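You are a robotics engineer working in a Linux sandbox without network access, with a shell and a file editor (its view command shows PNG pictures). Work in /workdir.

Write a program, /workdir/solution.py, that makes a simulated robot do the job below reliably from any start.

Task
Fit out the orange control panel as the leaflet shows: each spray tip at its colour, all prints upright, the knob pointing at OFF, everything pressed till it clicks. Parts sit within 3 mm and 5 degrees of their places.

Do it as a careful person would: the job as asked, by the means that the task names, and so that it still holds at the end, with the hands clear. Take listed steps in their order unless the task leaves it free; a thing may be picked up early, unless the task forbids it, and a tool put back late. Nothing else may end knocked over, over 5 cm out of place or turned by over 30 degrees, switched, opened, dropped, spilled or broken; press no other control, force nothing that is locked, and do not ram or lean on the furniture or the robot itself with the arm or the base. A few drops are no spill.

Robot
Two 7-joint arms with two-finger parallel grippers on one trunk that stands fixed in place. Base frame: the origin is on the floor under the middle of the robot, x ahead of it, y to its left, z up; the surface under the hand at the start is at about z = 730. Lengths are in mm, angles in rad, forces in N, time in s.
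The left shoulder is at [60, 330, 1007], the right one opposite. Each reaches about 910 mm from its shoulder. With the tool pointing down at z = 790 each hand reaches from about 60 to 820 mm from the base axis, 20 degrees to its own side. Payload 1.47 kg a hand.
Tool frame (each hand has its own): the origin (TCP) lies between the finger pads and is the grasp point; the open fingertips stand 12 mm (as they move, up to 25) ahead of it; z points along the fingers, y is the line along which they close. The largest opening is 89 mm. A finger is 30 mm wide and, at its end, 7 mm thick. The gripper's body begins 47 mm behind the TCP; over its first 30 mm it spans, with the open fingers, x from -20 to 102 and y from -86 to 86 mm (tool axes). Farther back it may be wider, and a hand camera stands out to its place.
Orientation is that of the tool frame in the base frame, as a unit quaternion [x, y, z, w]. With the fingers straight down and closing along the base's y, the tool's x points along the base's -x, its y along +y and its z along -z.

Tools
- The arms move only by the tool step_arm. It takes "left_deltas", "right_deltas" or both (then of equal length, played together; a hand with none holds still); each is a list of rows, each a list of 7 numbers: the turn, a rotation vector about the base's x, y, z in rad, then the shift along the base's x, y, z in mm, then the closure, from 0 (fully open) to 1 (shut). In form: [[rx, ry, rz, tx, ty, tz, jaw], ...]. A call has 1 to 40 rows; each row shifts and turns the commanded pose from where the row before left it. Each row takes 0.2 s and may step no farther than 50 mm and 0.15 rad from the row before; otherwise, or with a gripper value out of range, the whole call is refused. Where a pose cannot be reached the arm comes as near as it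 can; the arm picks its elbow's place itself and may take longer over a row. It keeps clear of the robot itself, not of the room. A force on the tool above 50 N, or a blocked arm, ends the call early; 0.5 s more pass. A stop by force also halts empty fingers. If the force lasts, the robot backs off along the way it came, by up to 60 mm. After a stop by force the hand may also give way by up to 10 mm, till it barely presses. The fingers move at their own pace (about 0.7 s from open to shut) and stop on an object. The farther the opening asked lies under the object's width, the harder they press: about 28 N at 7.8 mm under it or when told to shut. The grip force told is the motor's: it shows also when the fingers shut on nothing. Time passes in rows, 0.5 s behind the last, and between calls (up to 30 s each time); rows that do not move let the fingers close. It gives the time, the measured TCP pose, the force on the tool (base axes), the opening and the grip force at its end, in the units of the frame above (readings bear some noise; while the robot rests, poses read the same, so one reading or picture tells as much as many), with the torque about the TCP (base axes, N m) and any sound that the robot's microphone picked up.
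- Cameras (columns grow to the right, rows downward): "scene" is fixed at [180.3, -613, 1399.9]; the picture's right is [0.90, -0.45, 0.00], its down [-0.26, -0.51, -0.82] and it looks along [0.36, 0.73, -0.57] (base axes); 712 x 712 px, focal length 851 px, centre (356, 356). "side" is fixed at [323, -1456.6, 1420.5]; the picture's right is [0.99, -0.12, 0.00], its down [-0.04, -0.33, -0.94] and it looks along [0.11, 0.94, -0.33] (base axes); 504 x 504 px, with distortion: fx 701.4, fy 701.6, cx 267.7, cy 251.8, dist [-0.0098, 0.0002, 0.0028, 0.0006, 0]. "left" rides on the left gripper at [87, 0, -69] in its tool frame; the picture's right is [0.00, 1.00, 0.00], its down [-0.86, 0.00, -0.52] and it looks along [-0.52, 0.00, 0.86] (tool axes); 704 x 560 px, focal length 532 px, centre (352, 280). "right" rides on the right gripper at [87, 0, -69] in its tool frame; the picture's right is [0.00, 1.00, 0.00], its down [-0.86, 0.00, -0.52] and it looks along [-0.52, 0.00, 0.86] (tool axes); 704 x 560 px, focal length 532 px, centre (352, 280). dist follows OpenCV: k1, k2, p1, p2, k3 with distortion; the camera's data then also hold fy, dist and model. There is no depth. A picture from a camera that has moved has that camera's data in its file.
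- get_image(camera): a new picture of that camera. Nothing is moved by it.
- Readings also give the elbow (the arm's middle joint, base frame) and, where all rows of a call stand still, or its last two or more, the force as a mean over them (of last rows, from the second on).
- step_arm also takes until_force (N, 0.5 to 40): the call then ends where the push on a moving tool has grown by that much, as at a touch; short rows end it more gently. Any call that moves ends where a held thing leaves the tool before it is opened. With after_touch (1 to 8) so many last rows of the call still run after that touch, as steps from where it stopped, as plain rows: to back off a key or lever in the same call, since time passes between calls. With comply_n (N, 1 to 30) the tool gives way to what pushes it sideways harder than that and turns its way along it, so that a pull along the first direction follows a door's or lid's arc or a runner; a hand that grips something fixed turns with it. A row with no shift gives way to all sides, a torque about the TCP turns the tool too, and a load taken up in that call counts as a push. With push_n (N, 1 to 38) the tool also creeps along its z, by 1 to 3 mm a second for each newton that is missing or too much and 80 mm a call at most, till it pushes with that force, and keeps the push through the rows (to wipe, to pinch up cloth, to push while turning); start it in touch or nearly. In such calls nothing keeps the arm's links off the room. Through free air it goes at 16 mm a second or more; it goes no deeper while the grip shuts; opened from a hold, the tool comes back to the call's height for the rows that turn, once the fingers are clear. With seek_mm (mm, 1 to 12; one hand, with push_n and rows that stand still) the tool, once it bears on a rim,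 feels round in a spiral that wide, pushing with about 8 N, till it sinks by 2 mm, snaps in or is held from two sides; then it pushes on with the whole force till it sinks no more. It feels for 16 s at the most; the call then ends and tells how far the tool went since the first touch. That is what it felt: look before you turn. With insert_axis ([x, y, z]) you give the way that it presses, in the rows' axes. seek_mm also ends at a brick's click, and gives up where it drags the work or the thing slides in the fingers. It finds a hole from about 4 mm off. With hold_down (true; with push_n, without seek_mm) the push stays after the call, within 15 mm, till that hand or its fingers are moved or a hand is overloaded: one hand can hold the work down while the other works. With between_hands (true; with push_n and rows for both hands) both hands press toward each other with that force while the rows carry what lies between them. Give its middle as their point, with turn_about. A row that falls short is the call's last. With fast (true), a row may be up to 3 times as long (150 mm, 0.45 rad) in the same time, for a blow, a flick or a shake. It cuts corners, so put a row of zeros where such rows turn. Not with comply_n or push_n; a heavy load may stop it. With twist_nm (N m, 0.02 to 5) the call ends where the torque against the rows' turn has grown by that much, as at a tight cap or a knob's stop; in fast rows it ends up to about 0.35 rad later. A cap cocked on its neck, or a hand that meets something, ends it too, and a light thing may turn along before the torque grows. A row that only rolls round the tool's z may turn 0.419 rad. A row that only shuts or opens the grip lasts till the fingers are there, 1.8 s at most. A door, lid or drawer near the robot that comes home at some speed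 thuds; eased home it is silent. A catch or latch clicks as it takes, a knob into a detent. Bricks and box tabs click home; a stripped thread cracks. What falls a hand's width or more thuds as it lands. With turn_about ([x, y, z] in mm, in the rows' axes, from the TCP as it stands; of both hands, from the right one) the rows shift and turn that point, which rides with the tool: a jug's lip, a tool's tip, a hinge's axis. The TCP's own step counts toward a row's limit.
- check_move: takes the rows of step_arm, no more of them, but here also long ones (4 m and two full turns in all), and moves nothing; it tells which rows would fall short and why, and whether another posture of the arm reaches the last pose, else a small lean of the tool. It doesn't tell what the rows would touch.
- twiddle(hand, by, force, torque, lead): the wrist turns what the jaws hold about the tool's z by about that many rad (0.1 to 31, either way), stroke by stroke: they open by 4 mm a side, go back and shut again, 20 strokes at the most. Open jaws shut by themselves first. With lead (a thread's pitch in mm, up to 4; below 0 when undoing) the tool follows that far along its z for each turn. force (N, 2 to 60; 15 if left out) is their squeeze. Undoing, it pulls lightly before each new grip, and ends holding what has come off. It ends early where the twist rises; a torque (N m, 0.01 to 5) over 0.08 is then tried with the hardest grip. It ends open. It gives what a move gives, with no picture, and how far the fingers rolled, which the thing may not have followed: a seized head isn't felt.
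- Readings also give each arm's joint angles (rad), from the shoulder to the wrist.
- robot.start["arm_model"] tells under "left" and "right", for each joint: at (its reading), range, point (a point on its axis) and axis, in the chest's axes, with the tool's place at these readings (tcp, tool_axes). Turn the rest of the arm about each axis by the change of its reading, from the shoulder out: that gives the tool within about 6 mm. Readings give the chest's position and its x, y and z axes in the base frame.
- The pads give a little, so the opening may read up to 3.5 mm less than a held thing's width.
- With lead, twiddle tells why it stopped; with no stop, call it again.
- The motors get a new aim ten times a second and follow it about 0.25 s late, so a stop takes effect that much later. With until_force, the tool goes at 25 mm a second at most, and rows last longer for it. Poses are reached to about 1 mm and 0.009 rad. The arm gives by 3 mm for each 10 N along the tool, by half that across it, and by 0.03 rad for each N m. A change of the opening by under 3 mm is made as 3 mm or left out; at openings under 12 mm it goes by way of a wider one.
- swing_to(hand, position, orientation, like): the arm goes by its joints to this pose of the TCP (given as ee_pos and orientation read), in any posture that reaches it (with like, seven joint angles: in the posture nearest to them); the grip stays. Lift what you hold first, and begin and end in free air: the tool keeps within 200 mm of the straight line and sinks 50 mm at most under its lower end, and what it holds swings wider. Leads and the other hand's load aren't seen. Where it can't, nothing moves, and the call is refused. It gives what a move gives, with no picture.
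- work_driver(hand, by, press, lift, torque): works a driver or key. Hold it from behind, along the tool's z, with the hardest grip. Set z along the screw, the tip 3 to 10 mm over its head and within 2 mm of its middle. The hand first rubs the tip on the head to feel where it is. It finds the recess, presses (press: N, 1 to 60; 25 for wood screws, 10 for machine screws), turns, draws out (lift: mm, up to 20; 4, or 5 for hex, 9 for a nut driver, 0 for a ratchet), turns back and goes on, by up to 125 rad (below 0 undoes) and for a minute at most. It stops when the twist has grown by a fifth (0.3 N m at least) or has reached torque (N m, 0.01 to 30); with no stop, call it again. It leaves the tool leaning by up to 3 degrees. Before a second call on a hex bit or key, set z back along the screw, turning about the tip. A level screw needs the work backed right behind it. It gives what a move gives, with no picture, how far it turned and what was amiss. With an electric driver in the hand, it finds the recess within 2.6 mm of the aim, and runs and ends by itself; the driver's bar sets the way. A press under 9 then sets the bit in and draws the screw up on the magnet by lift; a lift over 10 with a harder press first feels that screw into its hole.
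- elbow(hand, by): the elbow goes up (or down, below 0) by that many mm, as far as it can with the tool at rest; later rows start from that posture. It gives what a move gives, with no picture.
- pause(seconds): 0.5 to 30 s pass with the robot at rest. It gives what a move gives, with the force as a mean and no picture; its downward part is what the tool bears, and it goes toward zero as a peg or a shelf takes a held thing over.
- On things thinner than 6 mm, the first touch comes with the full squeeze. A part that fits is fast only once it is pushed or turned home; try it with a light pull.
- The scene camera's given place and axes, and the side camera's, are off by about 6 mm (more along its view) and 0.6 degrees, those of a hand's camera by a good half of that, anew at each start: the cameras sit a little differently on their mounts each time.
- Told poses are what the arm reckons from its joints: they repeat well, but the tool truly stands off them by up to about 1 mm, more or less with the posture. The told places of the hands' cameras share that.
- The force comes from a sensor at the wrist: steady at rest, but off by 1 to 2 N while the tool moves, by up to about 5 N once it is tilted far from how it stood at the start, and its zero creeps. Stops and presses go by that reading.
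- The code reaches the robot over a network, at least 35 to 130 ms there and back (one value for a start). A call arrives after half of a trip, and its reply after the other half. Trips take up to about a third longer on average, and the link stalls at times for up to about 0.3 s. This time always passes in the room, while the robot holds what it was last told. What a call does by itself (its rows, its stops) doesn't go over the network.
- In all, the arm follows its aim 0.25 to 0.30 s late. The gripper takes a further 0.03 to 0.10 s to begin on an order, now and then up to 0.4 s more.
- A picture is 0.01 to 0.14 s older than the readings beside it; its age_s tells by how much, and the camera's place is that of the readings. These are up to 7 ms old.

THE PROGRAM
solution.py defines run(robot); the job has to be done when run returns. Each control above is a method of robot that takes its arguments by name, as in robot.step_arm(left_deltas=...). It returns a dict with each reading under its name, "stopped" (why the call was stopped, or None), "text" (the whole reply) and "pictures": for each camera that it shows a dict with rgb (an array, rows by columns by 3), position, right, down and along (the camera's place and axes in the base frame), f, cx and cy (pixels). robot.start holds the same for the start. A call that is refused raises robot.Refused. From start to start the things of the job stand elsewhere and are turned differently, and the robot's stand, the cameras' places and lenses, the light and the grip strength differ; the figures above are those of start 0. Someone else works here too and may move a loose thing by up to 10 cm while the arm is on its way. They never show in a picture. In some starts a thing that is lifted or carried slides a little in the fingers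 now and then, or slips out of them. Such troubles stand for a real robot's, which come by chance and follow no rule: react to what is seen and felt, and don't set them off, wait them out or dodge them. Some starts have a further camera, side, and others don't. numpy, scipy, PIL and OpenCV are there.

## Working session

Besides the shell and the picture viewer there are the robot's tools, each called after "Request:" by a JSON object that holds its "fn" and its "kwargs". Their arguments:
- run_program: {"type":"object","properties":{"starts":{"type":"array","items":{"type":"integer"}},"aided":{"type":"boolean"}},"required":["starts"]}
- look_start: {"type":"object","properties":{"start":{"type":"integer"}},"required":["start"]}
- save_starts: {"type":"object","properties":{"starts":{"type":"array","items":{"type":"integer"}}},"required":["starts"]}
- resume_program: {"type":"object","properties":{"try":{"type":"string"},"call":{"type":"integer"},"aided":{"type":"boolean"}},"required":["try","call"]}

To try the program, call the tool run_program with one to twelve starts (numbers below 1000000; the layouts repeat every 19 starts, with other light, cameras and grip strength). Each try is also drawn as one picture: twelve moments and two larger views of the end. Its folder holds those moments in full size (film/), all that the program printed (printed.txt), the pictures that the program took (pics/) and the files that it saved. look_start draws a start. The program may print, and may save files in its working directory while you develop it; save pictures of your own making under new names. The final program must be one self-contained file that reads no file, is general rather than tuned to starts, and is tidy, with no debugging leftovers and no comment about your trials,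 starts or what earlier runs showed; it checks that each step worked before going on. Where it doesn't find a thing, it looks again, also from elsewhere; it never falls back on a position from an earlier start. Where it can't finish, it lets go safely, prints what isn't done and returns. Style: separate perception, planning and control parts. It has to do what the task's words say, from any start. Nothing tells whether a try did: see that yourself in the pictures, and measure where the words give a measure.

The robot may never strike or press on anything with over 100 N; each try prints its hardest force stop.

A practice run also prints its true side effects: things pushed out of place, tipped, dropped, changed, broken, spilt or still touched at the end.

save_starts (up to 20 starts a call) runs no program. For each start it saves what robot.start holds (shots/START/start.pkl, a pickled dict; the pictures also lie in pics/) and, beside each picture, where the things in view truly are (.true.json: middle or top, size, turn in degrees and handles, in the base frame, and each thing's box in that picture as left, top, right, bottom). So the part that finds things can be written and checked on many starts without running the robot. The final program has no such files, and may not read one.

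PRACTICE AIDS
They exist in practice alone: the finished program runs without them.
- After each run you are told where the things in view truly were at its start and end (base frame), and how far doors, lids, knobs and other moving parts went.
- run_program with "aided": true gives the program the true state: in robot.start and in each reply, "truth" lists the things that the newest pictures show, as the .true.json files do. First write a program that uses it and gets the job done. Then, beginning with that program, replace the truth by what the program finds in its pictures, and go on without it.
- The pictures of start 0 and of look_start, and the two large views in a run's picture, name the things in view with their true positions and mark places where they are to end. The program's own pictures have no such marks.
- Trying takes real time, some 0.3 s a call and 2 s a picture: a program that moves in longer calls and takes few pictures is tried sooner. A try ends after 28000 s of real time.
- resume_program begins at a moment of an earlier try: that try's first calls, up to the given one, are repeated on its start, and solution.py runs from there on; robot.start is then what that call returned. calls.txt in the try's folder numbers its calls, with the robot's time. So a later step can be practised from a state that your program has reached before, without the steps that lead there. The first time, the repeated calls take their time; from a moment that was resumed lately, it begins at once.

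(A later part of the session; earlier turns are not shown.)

```bash
cd /workdir; ls; wc -l src/*.py dev/*.py; cat build.sh; cat src/10_geometry.py src/20_things.py
```

```text
__pycache__
build.sh
dev
pics
runs
shots
solution.py
src
start0
tmp
    92 src/10_geometry.py
   239 src/20_things.py
   197 src/30_views.py
    25 src/32_calib.py
    34 src/33_mosaic.py
   164 src/34_search.py
    70 src/35_prints.py
    35 src/36_close.py
    43 src/38_bench.py
   106 src/40_kinematics.py
   161 src/45_room.py
   223 src/47_grasps.py
   122 src/60_control.py
    72 src/70_scout.py
   168 src/80_job.py
    36 dev/base.py
    40 dev/collect.py
    51 dev/kin0.py
    77 dev/lib.py
    55 dev/notes.py
    12 dev/t16.py
    24 dev/tools.py
  2046 total
cd /workdir; cat src/*.py dev/notes.py "$@" > solution.py; python3 -m py_compile solution.py
"""Fit out the orange control panel in the leaflet's order.

Sections: geometry, the things of the job, perception, planning, control, the job.
Lengths are in mm, angles in rad, forces in N. Poses are 4 x 4 matrices.
"""
import copy
import itertools
from dataclasses import dataclass, field, replace
from functools import cache, cached_property

import cv2
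import numpy as np
from scipy import ndimage
from scipy.optimize import least_squares, linear_sum_assignment
from scipy.spatial.transform import Rotation

# =============================================================================
# Geometry
# =============================================================================

UP = np.array([0.0, 0.0, 1.0])


def unit(v):
    v = np.asarray(v, float)
    return v / np.maximum(np.linalg.norm(v, axis=-1, keepdims=True), 1e-9)


def wrap(angle):
    return (angle + np.pi) % (2 * np.pi) - np.pi


def frame(rotation=np.eye(3), position=(0, 0, 0)):
    pose = np.eye(4)
    pose[:3, :3] = rotation
    pose[:3, 3] = position
    return pose


def shift(x=0.0, y=0.0, z=0.0):
    return frame(position=(x, y, z))


def turn(x=0.0, y=0.0, z=0.0):
    return frame(Rotation.from_rotvec([x, y, z]).as_matrix())


def inverse(pose):
    return frame(pose[:3, :3].T, -pose[:3, :3].T @ pose[:3, 3])


def carry(pose, points):
    """Points of a frame, expressed in the frame's parent."""
    return np.asarray(points, float) @ pose[:3, :3].T + pose[:3, 3]


def moved(pose, step):
    """The pose, shifted along its parent's axes."""
    return frame(pose[:3, :3], pose[:3, 3] + step)


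def turn_between(start, end):
    """Rotation vector, in the parent's axes, from one pose to another."""
    return Rotation.from_matrix(end[:3, :3] @ start[:3, :3].T).as_rotvec()


def swing_onto(a, b):
    """The least rotation that takes direction a to direction b."""
    a, b = unit(a), unit(b)
    axis = np.cross(a, b)
    return Rotation.from_rotvec(unit(axis) * np.arctan2(np.linalg.norm(axis), a @ b)).as_matrix()


def heading(pose, axis=0):
    return float(np.arctan2(pose[1, axis], pose[0, axis]))


def gap_xy(a, b):
    return float(np.linalg.norm(a[:2, 3] - b[:2, 3]))


TOOL_DOWN = turn(y=np.pi)
TABLE_Z = 730.0
CAMERA_MOUNT = frame(np.array([[0, 1, 0], [-0.8557, 0, -0.5175], [-0.5175, 0, 0.8557]]).T, (87, 0, -69))
FULL_OPENING = 88.8


def fingertip_reach(opening):
    """How far the fingertips stand ahead of the TCP; the linkage swings them forward as it shuts."""
    return float(np.sqrt(55.0 ** 2 - (opening / 2 - 8.6) ** 2) - 30.2)


# =============================================================================
# The things of the job
# =============================================================================

COLOURS = ("table", "black", "white", "steel", "red", "yellow", "green", "blue", "orange", "wood", "display", "any")


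def circle(x, y, radius):
    angles = np.linspace(0, 2 * np.pi, 72, endpoint=False)
    return np.stack([x + radius * np.cos(angles), y + radius * np.sin(angles)], 1)


def oblong(x, y, width, height):
    return np.array([(-1, -1), (1, -1), (1, 1), (-1, 1)]) * (width / 2, height / 2) + (x, y)


def along_polygon(corners, spacing):
    """Evenly spaced points on a closed polygon, with its direction at each."""
    sides = np.roll(corners, -1, 0) - corners
    ends = np.cumsum(np.linalg.norm(sides, axis=1))
    count = max(8, round(ends[-1] / spacing))
    places = (np.arange(count) + 0.5) * ends[-1] / count
    side = np.searchsorted(ends, places)
    directions = unit(sides[side])
    return corners[side] + sides[side] - directions * (ends[side] - places)[:, None], directions


@dataclass
class Tier:
    """A slice of a thing between two heights: a cylinder or tube of one width, or a box of two."""
    low: float
    high: float
    width: tuple
    colour: str
    bore: float = 0.0

    @property
    def is_round(self):
        return len(self.width) == 1

    def rims(self):
        outer = circle(0, 0, self.width[0] / 2) if self.is_round else oblong(0, 0, *self.width)
        return [outer, circle(0, 0, self.bore / 2)] if self.bore else [outer]

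    def first_hit(self, eye, rays):
        """How far along each ray from the eye the tier is met; inf where it is missed."""
        def slab(axis, low, high):
            ends = (np.array([[low], [high]]) - eye[axis]) / (rays[:, axis] + 1e-12)
            return ends.min(0), ends.max(0)

        def tube(radius):
            a, b = (rays[:, :2] ** 2).sum(1) + 1e-12, rays[:, :2] @ eye[:2]
            square = b * b - a * (eye[:2] @ eye[:2] - radius ** 2)
            root = np.where(square > 0, np.sqrt(np.abs(square)), -np.inf)
            return (-b - root) / a, (-b + root) / a

        spans = [slab(2, self.low, self.high)]
        spans += [tube(self.width[0] / 2)] if self.is_round else [slab(i, -w / 2, w / 2) for i, w in enumerate(self.width)]
        enter, leave = np.max([s[0] for s in spans], 0), np.min([s[1] for s in spans], 0)
        if self.bore:
            into, out = tube(self.bore / 2)
            enter = np.where((enter > into) & (enter < out), out, enter)
        return np.where((enter < leave) & (enter > 0), enter, np.inf)


class Shape:
    """Tiers stacked along z, with coloured patches on the last one's top. A print reads along x, upright along y."""

    def __init__(self, tiers, patches=(), spacing=1.2):
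        self.tiers, self.patches, self.spacing = list(tiers), list(patches), spacing
        self.low, self.high = min(t.low for t in tiers), max(t.high for t in tiers)
        self.head = max(tiers, key=lambda tier: tier.width[0])
        self.radius = float(np.linalg.norm(self.head.width) / 2)
        self.paint = np.full((round(8 * self.radius) + 1,) * 2, COLOURS.index(tiers[-1].colour), np.uint8)
        for colour, corners in patches:
            cv2.fillPoly(self.paint, [np.int32(np.round((corners + self.radius) * 4))], COLOURS.index(colour))
        loops = [(rim, z) for tier in tiers for rim in tier.rims() for z in (tier.low, tier.high)]
        loops += [(corners, tiers[-1].high) for _, corners in patches]
        lines = [(*along_polygon(corners, spacing), z) for corners, z in loops]
        points = np.vstack([np.c_[xy, np.full(len(xy), z)] for xy, _, z in lines])
        tangents = np.vstack([np.c_[direction, np.zeros(len(direction))] for _, direction, _ in lines])
        once = np.unique(points.round(2), axis=0, return_index=True)[1]
        self.rim_points, self.rim_tangents = points[once], tangents[once]

    def cast(self, eye, rays):
        """For rays in the shape's frame: the distance to it, and the colour met (-1 for none)."""
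        hits = np.array([tier.first_hit(eye, rays) for tier in self.tiers])
        distance = hits.min(0)
        met = np.isfinite(distance)
        colours = np.where(met, np.array([COLOURS.index(tier.colour) for tier in self.tiers])[hits.argmin(0)], -1)
        points = eye + rays * np.where(met, distance, 0)[:, None]
        on_top = met & (np.abs(points[:, 2] - self.tiers[-1].high) < 1e-4) & (hits.argmin(0) == len(hits) - 1)
        column, row = np.round((points[on_top, :2] + self.radius) * 4).astype(int).T
        colours[on_top] = self.paint[row, column]
        return distance, colours

    def edges(self, eye):
        """The edges that show from the eye, as (points, tangents) in the shape's frame."""
        points, tangents = [self.rim_points], [self.rim_tangents]
        for tier in self.tiers:
            if tier.is_round:
                radius = tier.width[0] / 2
                spread_angle = np.arccos(min(1.0, radius / max(np.hypot(*eye[:2]), 1e-6)))
                angles = np.arctan2(eye[1], eye[0]) + np.array([-1, 1]) * spread_angle
                feet = radius * np.c_[np.cos(angles), np.sin(angles)]
            else:
                feet = tier.rims()[0]
            heights = np.arange(tier.low + self.spacing, tier.high - self.spacing / 2, self.spacing)
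            points.append(np.array([(*foot, z) for foot in feet for z in heights]).reshape(-1, 3))
            tangents.append(np.tile(UP, (len(points[-1]), 1)))
        points, tangents = np.vstack(points), np.vstack(tangents)
        rays = unit(points - eye)
        shown = self.cast(eye, rays)[0] > np.linalg.norm(points - eye, axis=1) - 1.0
        shown &= np.abs((rays * tangents).sum(1)) < 0.95
        return points[shown], tangents[shown]


class Squashed:
    """A soft shape, narrowed along its y by a factor."""

    def __init__(self, shape, factor):
        self.shape, self.scale = shape, np.array([1, factor, 1])

    def edges(self, eye):
        points, tangents = self.shape.edges(eye / self.scale)
        return points * self.scale, unit(tangents * self.scale)


class Assembly:
    """Shapes that are fixed to one another, each with its pose in the common frame."""

    def __init__(self, pieces):
        self.pieces = pieces

    def edges(self, eye):
        edges = [(pose, *shape.edges(carry(inverse(pose), eye))) for shape, pose in self.pieces]
        points = np.vstack([carry(pose, points) for pose, points, _ in edges])
        tangents = np.vstack([tangents @ pose[:3, :3].T for pose, _, tangents in edges])
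        shown = np.ones(len(points), bool)
        for shape, pose in self.pieces:
            distance = shape.cast(carry(inverse(pose), eye), unit(points - eye) @ pose[:3, :3])[0]
            shown &= distance > np.linalg.norm(points - eye, axis=1) - 1.0
        return points[shown], tangents[shown]


PANEL_HEIGHT = 34.0
TIP_HOLES = [(u, 40.0) for u in (-104.0, -52.0, 0.0, 52.0, 104.0)]
LABELS = [(u * 1.004, 62.2) for u, _ in TIP_HOLES]
SEATS = {"gauge": (-102.0, -34.0), "meter": (-36.0, -34.0), "indicator": (16.0, -34.0),
         "rocker": (58.0, -34.0), "knob": (110.0, -34.0)}
HOLES = [circle(*hole, 9.25) for hole in TIP_HOLES] + [
    circle(*SEATS["gauge"], 21.3), oblong(*SEATS["meter"], 40.5, 20.5),
    circle(*SEATS["indicator"], 8.3), oblong(*SEATS["rocker"], 18.5, 26.5)]
PANEL = Shape([Tier(-PANEL_HEIGHT, 0, (290, 144), "orange")],
              [("any", hole) for hole in HOLES] + [("any", oblong(*label, 33.6, 8.6)) for label in LABELS], spacing=2)
SHAFT = Shape([Tier(0, 12, (6,), "steel")])
RACK_HOLES = [(u, 0.0) for u in (-88.0, -44.0, 0.0, 44.0, 88.0)]
RACK_HEIGHT, RACK_DEPTH = 16.0, 12.0
RACK = Shape([Tier(-RACK_HEIGHT, -12, (236, 34), "wood"), Tier(-12, 0, (212, 34), "wood")],
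             [("any", circle(*hole, 7)) for hole in RACK_HOLES], spacing=2)
TIP_COLOURS = ("red", "yellow", "green", "white", "black")

LEAFLET_WIDTH, LEAFLET_HEIGHT, LEAFLET_LEAN = 420.0, 275.0, 0.52


@dataclass(eq=False)
class Kind:
    """A kind of part. Its origin lies on its axis, at the shoulder that comes to rest on the panel.

    `cue` is a patch of colour that gives it away: (colour, height on its axis, radius).
    `marks` tell which way up its print is: each a list of strokes, lighter than their ground unless `ink` is -1.
    """
    name: str
    shape: Shape
    cue: tuple
    lies: bool = False
    is_soft: bool = False
    has_print: bool = False
    marks: tuple = ()
    ink: int = 1

    @property
    def entry(self):
        """How far the part slides into its hole, or onto its shaft."""
        return -self.shape.low or SHAFT.high

    @property
    def standing(self):
        return shift(z=-self.shape.low)

    @property
    def inverted(self):
        return shift(z=self.shape.high) @ turn(y=np.pi)

    @property
    def lying(self):
        """The ways to lie on a side."""
        widths = self.shape.head.width
        return [shift(z=widths[k % len(widths)] / 2) @ turn(y=np.pi / 2) @ turn(z=k * np.pi / 2)
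                for k in range(1 if self.shape.head.is_round else 4)]

    @property
    def usual_rests(self):
        return self.lying if self.lies else [self.standing]

    @property
    def all_rests(self):
        return [self.standing, self.inverted, *self.lying]


def letter_o(x, y, radius):
    return [*circle(x, y, radius)[::6], (x + radius, y)]


def letter_f(x, y):
    return [[(x, y - 2.1), (x, y + 2), (x + 2.4, y + 2)], [(x, y), (x + 2.2, y)]]


GROMMET = Kind("grommet", Shape([Tier(-7, 0, (18,), "black", 12.1), Tier(0, 7.6, (26,), "black", 12.1)]),
               ("black", 4, 13), is_soft=True)
GAUGE = Kind("gauge", Shape([Tier(-16, 0, (42,), "black"), Tier(0, 10.8, (49.6,), "steel")],
                            [("white", circle(0, 0, 23.1))]), ("white", 11, 23),
             has_print=True, marks=([[(-2, -2), (-12.5, -12.5)]],), ink=-1)
METER = Kind("meter", Shape([Tier(-16, 0, (40, 20), "black"), Tier(0, 8.7, (45.8, 25.8), "black")],
                            [("display", oblong(0, 2.5, 36.3, 11.3))]), ("display", 9, 13), has_print=True)
ROCKER = Kind("rocker", Shape([Tier(-16, 0, (18, 26), "black"), Tier(0, 7.7, (23.8, 31.8), "black"),
                               Tier(7.7, 10.5, (16, 24), "red")]), ("red", 10, 11), has_print=True,
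              marks=([letter_o(-2.7, 5.8, 2.2), [(1.2, 3.3), (1.2, 8.3), (4.8, 3.3), (4.8, 8.3)]],
                     [letter_o(-3.7, -6.9, 1.9), *letter_f(-0.3, -6.9), *letter_f(3.4, -6.9)]))
INDICATOR = Kind("indicator", Shape([Tier(-14, 0, (16,), "black"), Tier(0, 7.8, (22,), "steel"),
                                     Tier(7.8, 10.7, (15,), "blue")]), ("blue", 10, 6), lies=True)
KNOB = Kind("knob", Shape([Tier(0, 18.1, (31.3,), "black")], [("white", np.array([(-4, 0), (4, 0), (0, 15.0)]))]),
            ("black", 12, 16), has_print=True)
TIPS = {colour: Kind(f"{colour} tip", Shape([Tier(-17.8, 0, (11.5,), "steel"), Tier(0, 11, (14.3,), "steel"),
                                             Tier(0, 14.9, (21.9,), colour, 14.3)]), (colour, 8, 10), lies=True)
        for colour in TIP_COLOURS}
KINDS = [GROMMET, METER, GAUGE, ROCKER, INDICATOR, KNOB, *TIPS.values()]
```

```bash
cd /workdir; cat src/60_control.py src/70_scout.py src/80_job.py
```

```text
# =============================================================================
# Control
# =============================================================================


class Setback(Exception):
    """A step did not work; the job looks again and retries."""


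class Hand:
    """One arm with its gripper and camera."""

    def __init__(self, robot, name, room):
        self.robot, self.name = robot, name
        self.kin = Kinematics(robot.start["arm_model"][name], np.array(robot.start["chest position"], float))
        self.planner = ArmPlanner(self.kin, room)
        self.camera = Camera()
        self.other = None
        self.closure = 0.0
        self.sounds = []
        self.read(robot.start)
        self.aim = self.pose.copy()

    def read(self, reply):
        def reading(key):
            return np.array(reply[f"{self.name}_{key}"], float)
        self.pose = frame(Rotation.from_quat(reading("orientation")).as_matrix(), reading("ee_pos"))
        self.joints = reading("joint angles")
        self.force = reading("mean force" if f"{self.name}_mean force" in reply else "wrist_force")
        self.opening = float(reading("opening"))
        self.squeeze = float(reading("gripper_force"))
        self.stopped = reply.get("stopped")
        self.text = reply["text"]
        if "heard" in reply:
            self.sounds.append(str(reply["heard"]))

    def step(self, rows, **options):
        self.read(self.robot.step_arm(**{f"{self.name}_deltas": rows}, **options))
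        if self.stopped or "out of reach" in self.text or {"push_n", "comply_n"} & set(options):
            self.aim = self.pose.copy()

    def rows_to(self, goal, pace):
        spin, way = turn_between(self.aim, goal), goal[:3, 3] - self.aim[:3, 3]
        count = int(np.clip(np.ceil(max(np.linalg.norm(way) / pace, np.linalg.norm(spin) / 0.12)), 1, 38))
        return [[*(spin / count).tolist(), *(way / count).tolist(), self.closure]] * count

    def still(self, count=1):
        return [[0.0] * 6 + [self.closure]] * count

    def line(self, goal, pace=30.0, until_force=None):
        """Go straight to the goal; False if something stopped the hand on the way."""
        rows = self.rows_to(goal, pace)
        self.aim = goal.copy()
        if until_force:
            self.step(rows, until_force=until_force)
        else:
            self.step(rows + self.still())
        return not self.stopped

    def settle(self, goal, tolerance=0.4, tries=5):
        """Take out what is left between the fingertips and their goal, a little at a time."""
        tips = (0, 0, 25)
        for _ in range(tries):
            miss, spin = carry(goal, tips) - carry(self.pose, tips), turn_between(self.pose, goal)
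            if np.linalg.norm(miss * (1, 1, 0.5)) < tolerance and np.linalg.norm(spin) < 0.012:
                break
            self.line(nudged(self.aim, np.r_[0.7 * miss, spin * (np.linalg.norm(spin) > 0.008)]))

    def lower_to(self, goal):
        if not self.line(goal, pace=5.0, until_force=6):
            raise Setback(f"the {self.name} hand met something on its way down")

    def rise(self, height):
        self.line(moved(self.aim, height * UP))

    def rest(self):
        self.step(self.still(2))

    def set_opening(self, opening):
        self.closure = float(np.clip(1 - (opening - 0.5) / FULL_OPENING, 0, 1)) if opening > 0 else 1.0
        self.step(self.still(2))

    def look(self):
        self.rest()
        return View(self.robot.get_image(camera=self.name)["pictures"][self.name], self.pose, self.opening, self.camera)

    def has_way_to(self, posture):
        return self.planner.route(self.joints, posture, self.other.planner.outline(self.other.joints))

    def swing(self, goal, posture):
        """Go by the joints to a pose in free air."""
        route = self.has_way_to(posture)
        if route is None:
            raise Setback(f"the {self.name} arm has no clear way")
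        for q in route:
            stop = goal if q is route[-1] else self.kin.forward(q[None])[0][0]
            try:
                self.read(self.robot.swing_to(hand=self.name, position=stop[:3, 3].tolist(), like=q.tolist(),
                                              orientation=Rotation.from_matrix(stop[:3, :3]).as_quat().tolist()))
            except self.robot.Refused as refusal:
                raise Setback(f"the {self.name} arm can't swing there: {refusal}") from refusal
            self.aim = self.pose.copy()
            if self.stopped:
                raise Setback(f"the {self.name} arm was stopped: {self.stopped}")

    def raise_elbow(self):
        """An elbow that is folded inward goes up, once the wrist has been rolled away from its limit."""
        if abs(self.joints[2]) > 1.5:
            roll = self.joints - [0, 0, 0, 0, 0, 0, 1.3 * np.sign(self.joints[6])]
            self.line(self.kin.forward(roll[None])[0][0])
            self.read(self.robot.elbow(hand=self.name, by=200))
            upright = np.r_[self.joints[0] + self.joints[2], 0, 0, self.joints[3:]]
            self.swing(self.kin.forward(upright[None])[0][0], upright)

    def park(self):
        if np.linalg.norm(self.planner.rest_pose[:3, 3] - self.pose[:3, 3]) > 20:
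            self.swing(self.planner.rest_pose, self.planner.rest_posture)

    def take_over(self):
        self.other.park()


class Scout:
    """Takes the hand cameras round the bench and keeps what is known of it up to date."""

    SWEEPS = {"right": ((-170, 30), (0, 0.4, 0.8, 1.2)), "left": ((230, 400), (0, 0.9, -0.9, 1.3, -1.3))}
    LEAST_SCORE = 0.25

    def __init__(self, hands, bench):
        self.hands, self.bench = hands, bench

    def view_of(self, hand, target, distance, slants, yaws):
        """A picture of the target from the first of the given directions that the hand can take, or None."""
        poses = viewing_poses(target, distance, slants, yaws)
        postures, found = hand.planner.postures(poses)
        outline = spread(poses, hand.planner.HAND)
        found &= (self.bench.room.distance(outline).min(1) > 25) & (outline[..., 2].min(1) > TABLE_Z + 100)
        for k in np.flatnonzero(found):
            if hand.has_way_to(postures[k]):
                hand.swing(poses[k], postures[k])
                return hand.look()
        return None

    def sweep(self):
        views = []
        for name, (rows, yaws) in self.SWEEPS.items():
            hand = self.hands[name]
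            hand.take_over()
            hand.set_opening(FULL_OPENING)
            targets = [(x, y, TABLE_Z + 10) for y, way in zip(rows, (1, -1)) for x in (370, 550, 730)[::way]]
            own = [view for target in targets if (view := self.view_of(hand, target, 340, (0, 0.2, 0.4, 0.55, 0.7), yaws))]
            learn_tint(hand.camera, own)
            views += own
        return views

    def calibrate(self, hand):
        """Learn where the hand's camera truly sits, by viewing the panel from several sides. Returns the views."""
        hand.take_over()
        views = []
        for yaw, slant, distance in ((0, 0.45, 290), (1.57, 0.35, 290), (-1.57, 0.6, 290), (2.6, 0.5, 260), (-2.6, 0.75, 260)):
            views.append(self.view_of(hand, self.bench.panel[:3, 3], distance, slant + 0.15 * np.arange(4), yaw + np.array([0, 0.4, -0.4])))
        views = list(filter(None, views))
        for reach in (10, 3):
            fits = [fit_edges(PANEL, best_fit(PANEL, [self.bench.panel], [view], reach, (5, 5, 5, 0.01, 0.01, 0.02))[0],
                              [view], (5, 5, 5, 0.01, 0.01, 0.02)) for view in views]
            sightings = [(view, fit) for view, fit in zip(views, fits) if fit.support > 0.6 and fit.count > 300]
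            if len(sightings) < 2:
                raise Setback("the panel isn't where it was")
            hand.camera.mount, self.bench.panel = calibrate_mount(sightings, self.bench.panel)
        return views

    def survey(self):
        bench = self.bench
        views = self.sweep()
        bench.room.wall_y = find_wall(views) or np.inf
        bench.room.leaflets = find_leaflets(views) or bench.room.leaflets
        bench.panel, score = find_slab(PANEL, views)
        if score < 0.4:
            raise Setback("the panel wasn't found")
        close = [view for name in ("left", "right") for view in self.calibrate(self.hands[name])]
        rack, score = find_slab(RACK, views)
        bench.rack = rack if score > 0.25 else None
        self.steps = leaflet_steps(read_labels(bench.panel, close))
        bench.seats = sum(self.steps, [])
        open_table = (bench.room.distance(MAP_POINTS) > 8) & (MAP_POINTS[..., 0] > 255)
        allowed = open_table & (solids_of(PANEL, bench.panel)[0].distance(MAP_POINTS) > 5) & (MAP_POINTS[..., 1] > rack[1, 3] - 210)
        sightings = find_parts(KINDS, views, allowed, bench.rack)
        bench.loose = []
        for kind in KINDS:
            wanted = sum(seat.kind is kind and not seat.filled for seat in bench.seats)
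            bench.loose += [s for s in sightings if s.kind is kind and s.score > self.LEAST_SCORE][:wanted]
        bench.clutter = Clutter(views + close, bench.things(), open_table)


# =============================================================================
# The job
# =============================================================================


class Job:
    def __init__(self, robot):
        self.bench = Bench(Room())
        self.hands = {name: Hand(robot, name, self.bench.room) for name in ("left", "right")}
        left, right = self.hands.values()
        for hand, other in ((left, right), (right, left)):
            hand.other = other
            hand.planner.parked_arm = other.planner.outline(other.planner.rest_posture)
        self.arms = {name: hand.planner for name, hand in self.hands.items()}
        self.scout = Scout(self.hands, self.bench)

    def planner(self, but=None):
        return PartPlanner(self.arms, self.bench, but)

    def next_move(self, seats):
        """The first of the seats that a part can be brought to: (seat, part, transfers)."""
        for seat in seats:
            goal = self.bench.panel @ seat.local
            at_seat = self.planner().holds(seat.kind, moved(goal, 0.4 * seat.kind.entry * UP), tilt_cost=0.8)
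            for part in [part for part in self.bench.loose if part.kind is seat.kind]:
                route = self.planner(part).route(seat.kind, part.pose, at_seat, goal)
                if route:
                    return seat, part, route
        raise Setback("there is no way to bring a part to its seat")

    def go_over(self, hold):
        hand = self.hands[hold.hand]
        hand.take_over()
        hand.swing(moved(hold.tool, PartPlanner.LIFT * UP), hold.posture)
        return hand

    def take(self, part, hold):
        """Pick the part up and return its pose in the tool frame; None if it lies otherwise than was planned for."""
        self.hands[hold.hand].set_opening(max(hold.opening + 15, 60))
        hand = self.go_over(hold)
        planned = part.pose
        for height in (40, 0):
            seen = sight_closely(part, [hand.look()])
            note('seen', seen.score, twist_between(part.pose, seen.pose))
            if seen.score < self.scout.LEAST_SCORE:
                raise Setback(f"the {part.kind.name} isn't where it was")
            part.pose = seen.pose
            tool = part.pose @ inverse(planned) @ hold.tool
            if np.linalg.norm(turn_between(planned, part.pose)) > 0.15 or np.isinf(self.planner(part).room_for(tool[None], hold.opening)[0]):
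                hand.line(moved(hold.tool, PartPlanner.LIFT * UP))
                return None
            if not height:
                hand.set_opening(hold.opening)
                hand.lower_to(moved(tool, 25 * UP))
                hand.settle(moved(tool, 25 * UP))
                hand.lower_to(moved(hand.aim, -25 * UP))
                hand.settle(tool, 0.6, 3)
            else:
                hand.lower_to(moved(tool, height * UP))
        hand.set_opening(hold.grasp.width - 10)
        hand.rest()
        note('grip', hand.opening, hold.grasp.width, hand.squeeze, hand.force, twist_between(tool, hand.pose))
        if abs(hand.opening - hold.grasp.width) > (15 if hold.grasp.is_rough or part.kind.is_soft else 3.5) or hand.squeeze < 4:
            raise Setback(f"the fingers missed the {part.kind.name}")
        held = inverse(hand.pose) @ part.pose
        held[:3, :3] = inverse(turn(z=hold.spin * part.kind.has_print) @ hold.grasp.pose)[:3, :3]
        held[1, 3] = inverse(hold.grasp.pose)[1, 3]
        self.bench.loose.remove(part)
        hand.rise(PartPlanner.LIFT)
        return held

    def put_down(self, kind, held, transfer):
        hold = transfer.leave
        hand = self.go_over(hold)
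        pose = transfer.pose @ turn(z=hold.spin * (not kind.has_print))
        tool = hold.tool
        if not hold.grasp.is_rough:
            new, support = sight_in_hand(kind, held, hand.look())
            note('in hand', support, twist_between(held, new), hand.opening)
            held = new
            tool = pose @ inverse(held)
        hand.lower_to(moved(tool, 6 * UP))
        hand.line(moved(hand.aim, -8 * UP), pace=1.0, until_force=2.5)
        note('down', twist_between(tool, hand.pose), hand.stopped)
        hand.set_opening(hold.opening)
        self.bench.loose.insert(0, Sighting(kind, moved(pose, (hand.pose[:3, 3] - tool[:3, 3]) * (1, 1, 0)), 1.0))
        hand.rise(PartPlanner.LIFT)

    def insert(self, seat, held, transfer):
        kind, hold = seat.kind, transfer.leave
        hand = self.go_over(hold)
        for height in (25, 4, 1.5):
            view = hand.look()
            new, support = sight_in_hand(kind, held, view)
            note('in hand', support, twist_between(held, new), hand.opening)
            held = new
            panel, support = find_panel(self.bench, view, [(kind.shape, hand.pose @ held)])
            note('panel', support, twist_between(self.bench.panel, panel))
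            if support < 0.4:
                raise Setback("the panel isn't where it was")
            self.bench.panel = panel
            home = panel @ seat.local @ turn(z=hold.spin * (not kind.has_print)) @ inverse(held)
            hand.lower_to(moved(home, (kind.entry + height) * UP))
        hand.settle(moved(home, (kind.entry + 1.5) * UP), 0.25, 8)
        note('hover', twist_between(home, hand.pose))
        hand.line(moved(hand.aim, -(kind.entry + 1.5) * UP), pace=1.0, until_force=3)
        note('touch', twist_between(home, hand.pose), hand.force, hand.stopped is not None)
        if hand.pose[2, 3] - home[2, 3] > kind.entry - 2:
            hand.step(hand.still(2), push_n=10, seek_mm=3, insert_axis=[0, 0, -1])
            note('seek', twist_between(home, hand.pose), hand.force, hand.text[:400])
        else:
            hand.line(moved(hand.aim, -(hand.pose[2, 3] - home[2, 3] + 3) * UP), pace=1.0, until_force=8)
            note('push', twist_between(home, hand.pose), hand.force, hand.sounds)
        if hand.pose[2, 3] - home[2, 3] > kind.entry - 2:
            raise Setback(f"the {kind.name} didn't go in")
        hand.set_opening(hold.opening)
        seat.filled = True
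        hand.rise(PartPlanner.LIFT - 10)

    def press(self, seat):
        kind = seat.kind
        holds = self.planner(seat).holds(kind, self.bench.panel @ seat.local, presses_of(kind), tilt_cost=0.8)
        if not holds:
            raise Setback(f"the {kind.name} can't be pressed")
        hold = min(holds, key=lambda hold: hold.cost + hold.grasp.cost + 0.1 * np.abs(hold.posture - self.hands[hold.hand].joints).max())
        self.hands[hold.hand].set_opening(hold.opening)
        hand = self.go_over(hold)
        hand.lower_to(moved(hold.tool, (kind.entry + 2) * UP))
        hand.settle(moved(hold.tool, (kind.entry + 2) * UP))
        hand.sounds.clear()
        hand.line(moved(hand.aim, -(kind.entry + 6) * UP), pace=1.0, until_force=3)
        note('top', twist_between(hold.tool, hand.pose), hand.force, hand.sounds)
        for _ in range(20):
            hand.line(moved(hand.aim, -1.2 * UP))
            note('  ', round(hand.pose[2, 3] - hold.tool[2, 3], 1), hand.force, hand.sounds)
            if hand.sounds or hand.force[2] > 34:
                break
        seat.home = True
        hand.rise(PartPlanner.LIFT)

    def fit(self, step):
        while todo := [seat for seat in step if not seat.filled]:
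            seat, part, route = self.next_move(todo)
            note('==', seat.kind.name, part.pose[:3, 3], [(t.take.hand, pitch_of(t.take.grasp), round(t.cost, 1)) for t in route])
            held = self.take(part, route[0].take)
            if held is None:
                continue
            if len(route) > 1:
                self.put_down(seat.kind, held, route[0])
            else:
                self.insert(seat, held, route[0])
                self.press(seat)

    def do(self):
        self.hands["right"].park()
        self.hands["left"].raise_elbow()
        self.scout.survey()
        self.work()

    def work(self):
        for step in self.scout.steps:
            self.fit(step)
        for hand in self.hands.values():
            hand.park()


def run(robot):
    Job(robot).do()
```

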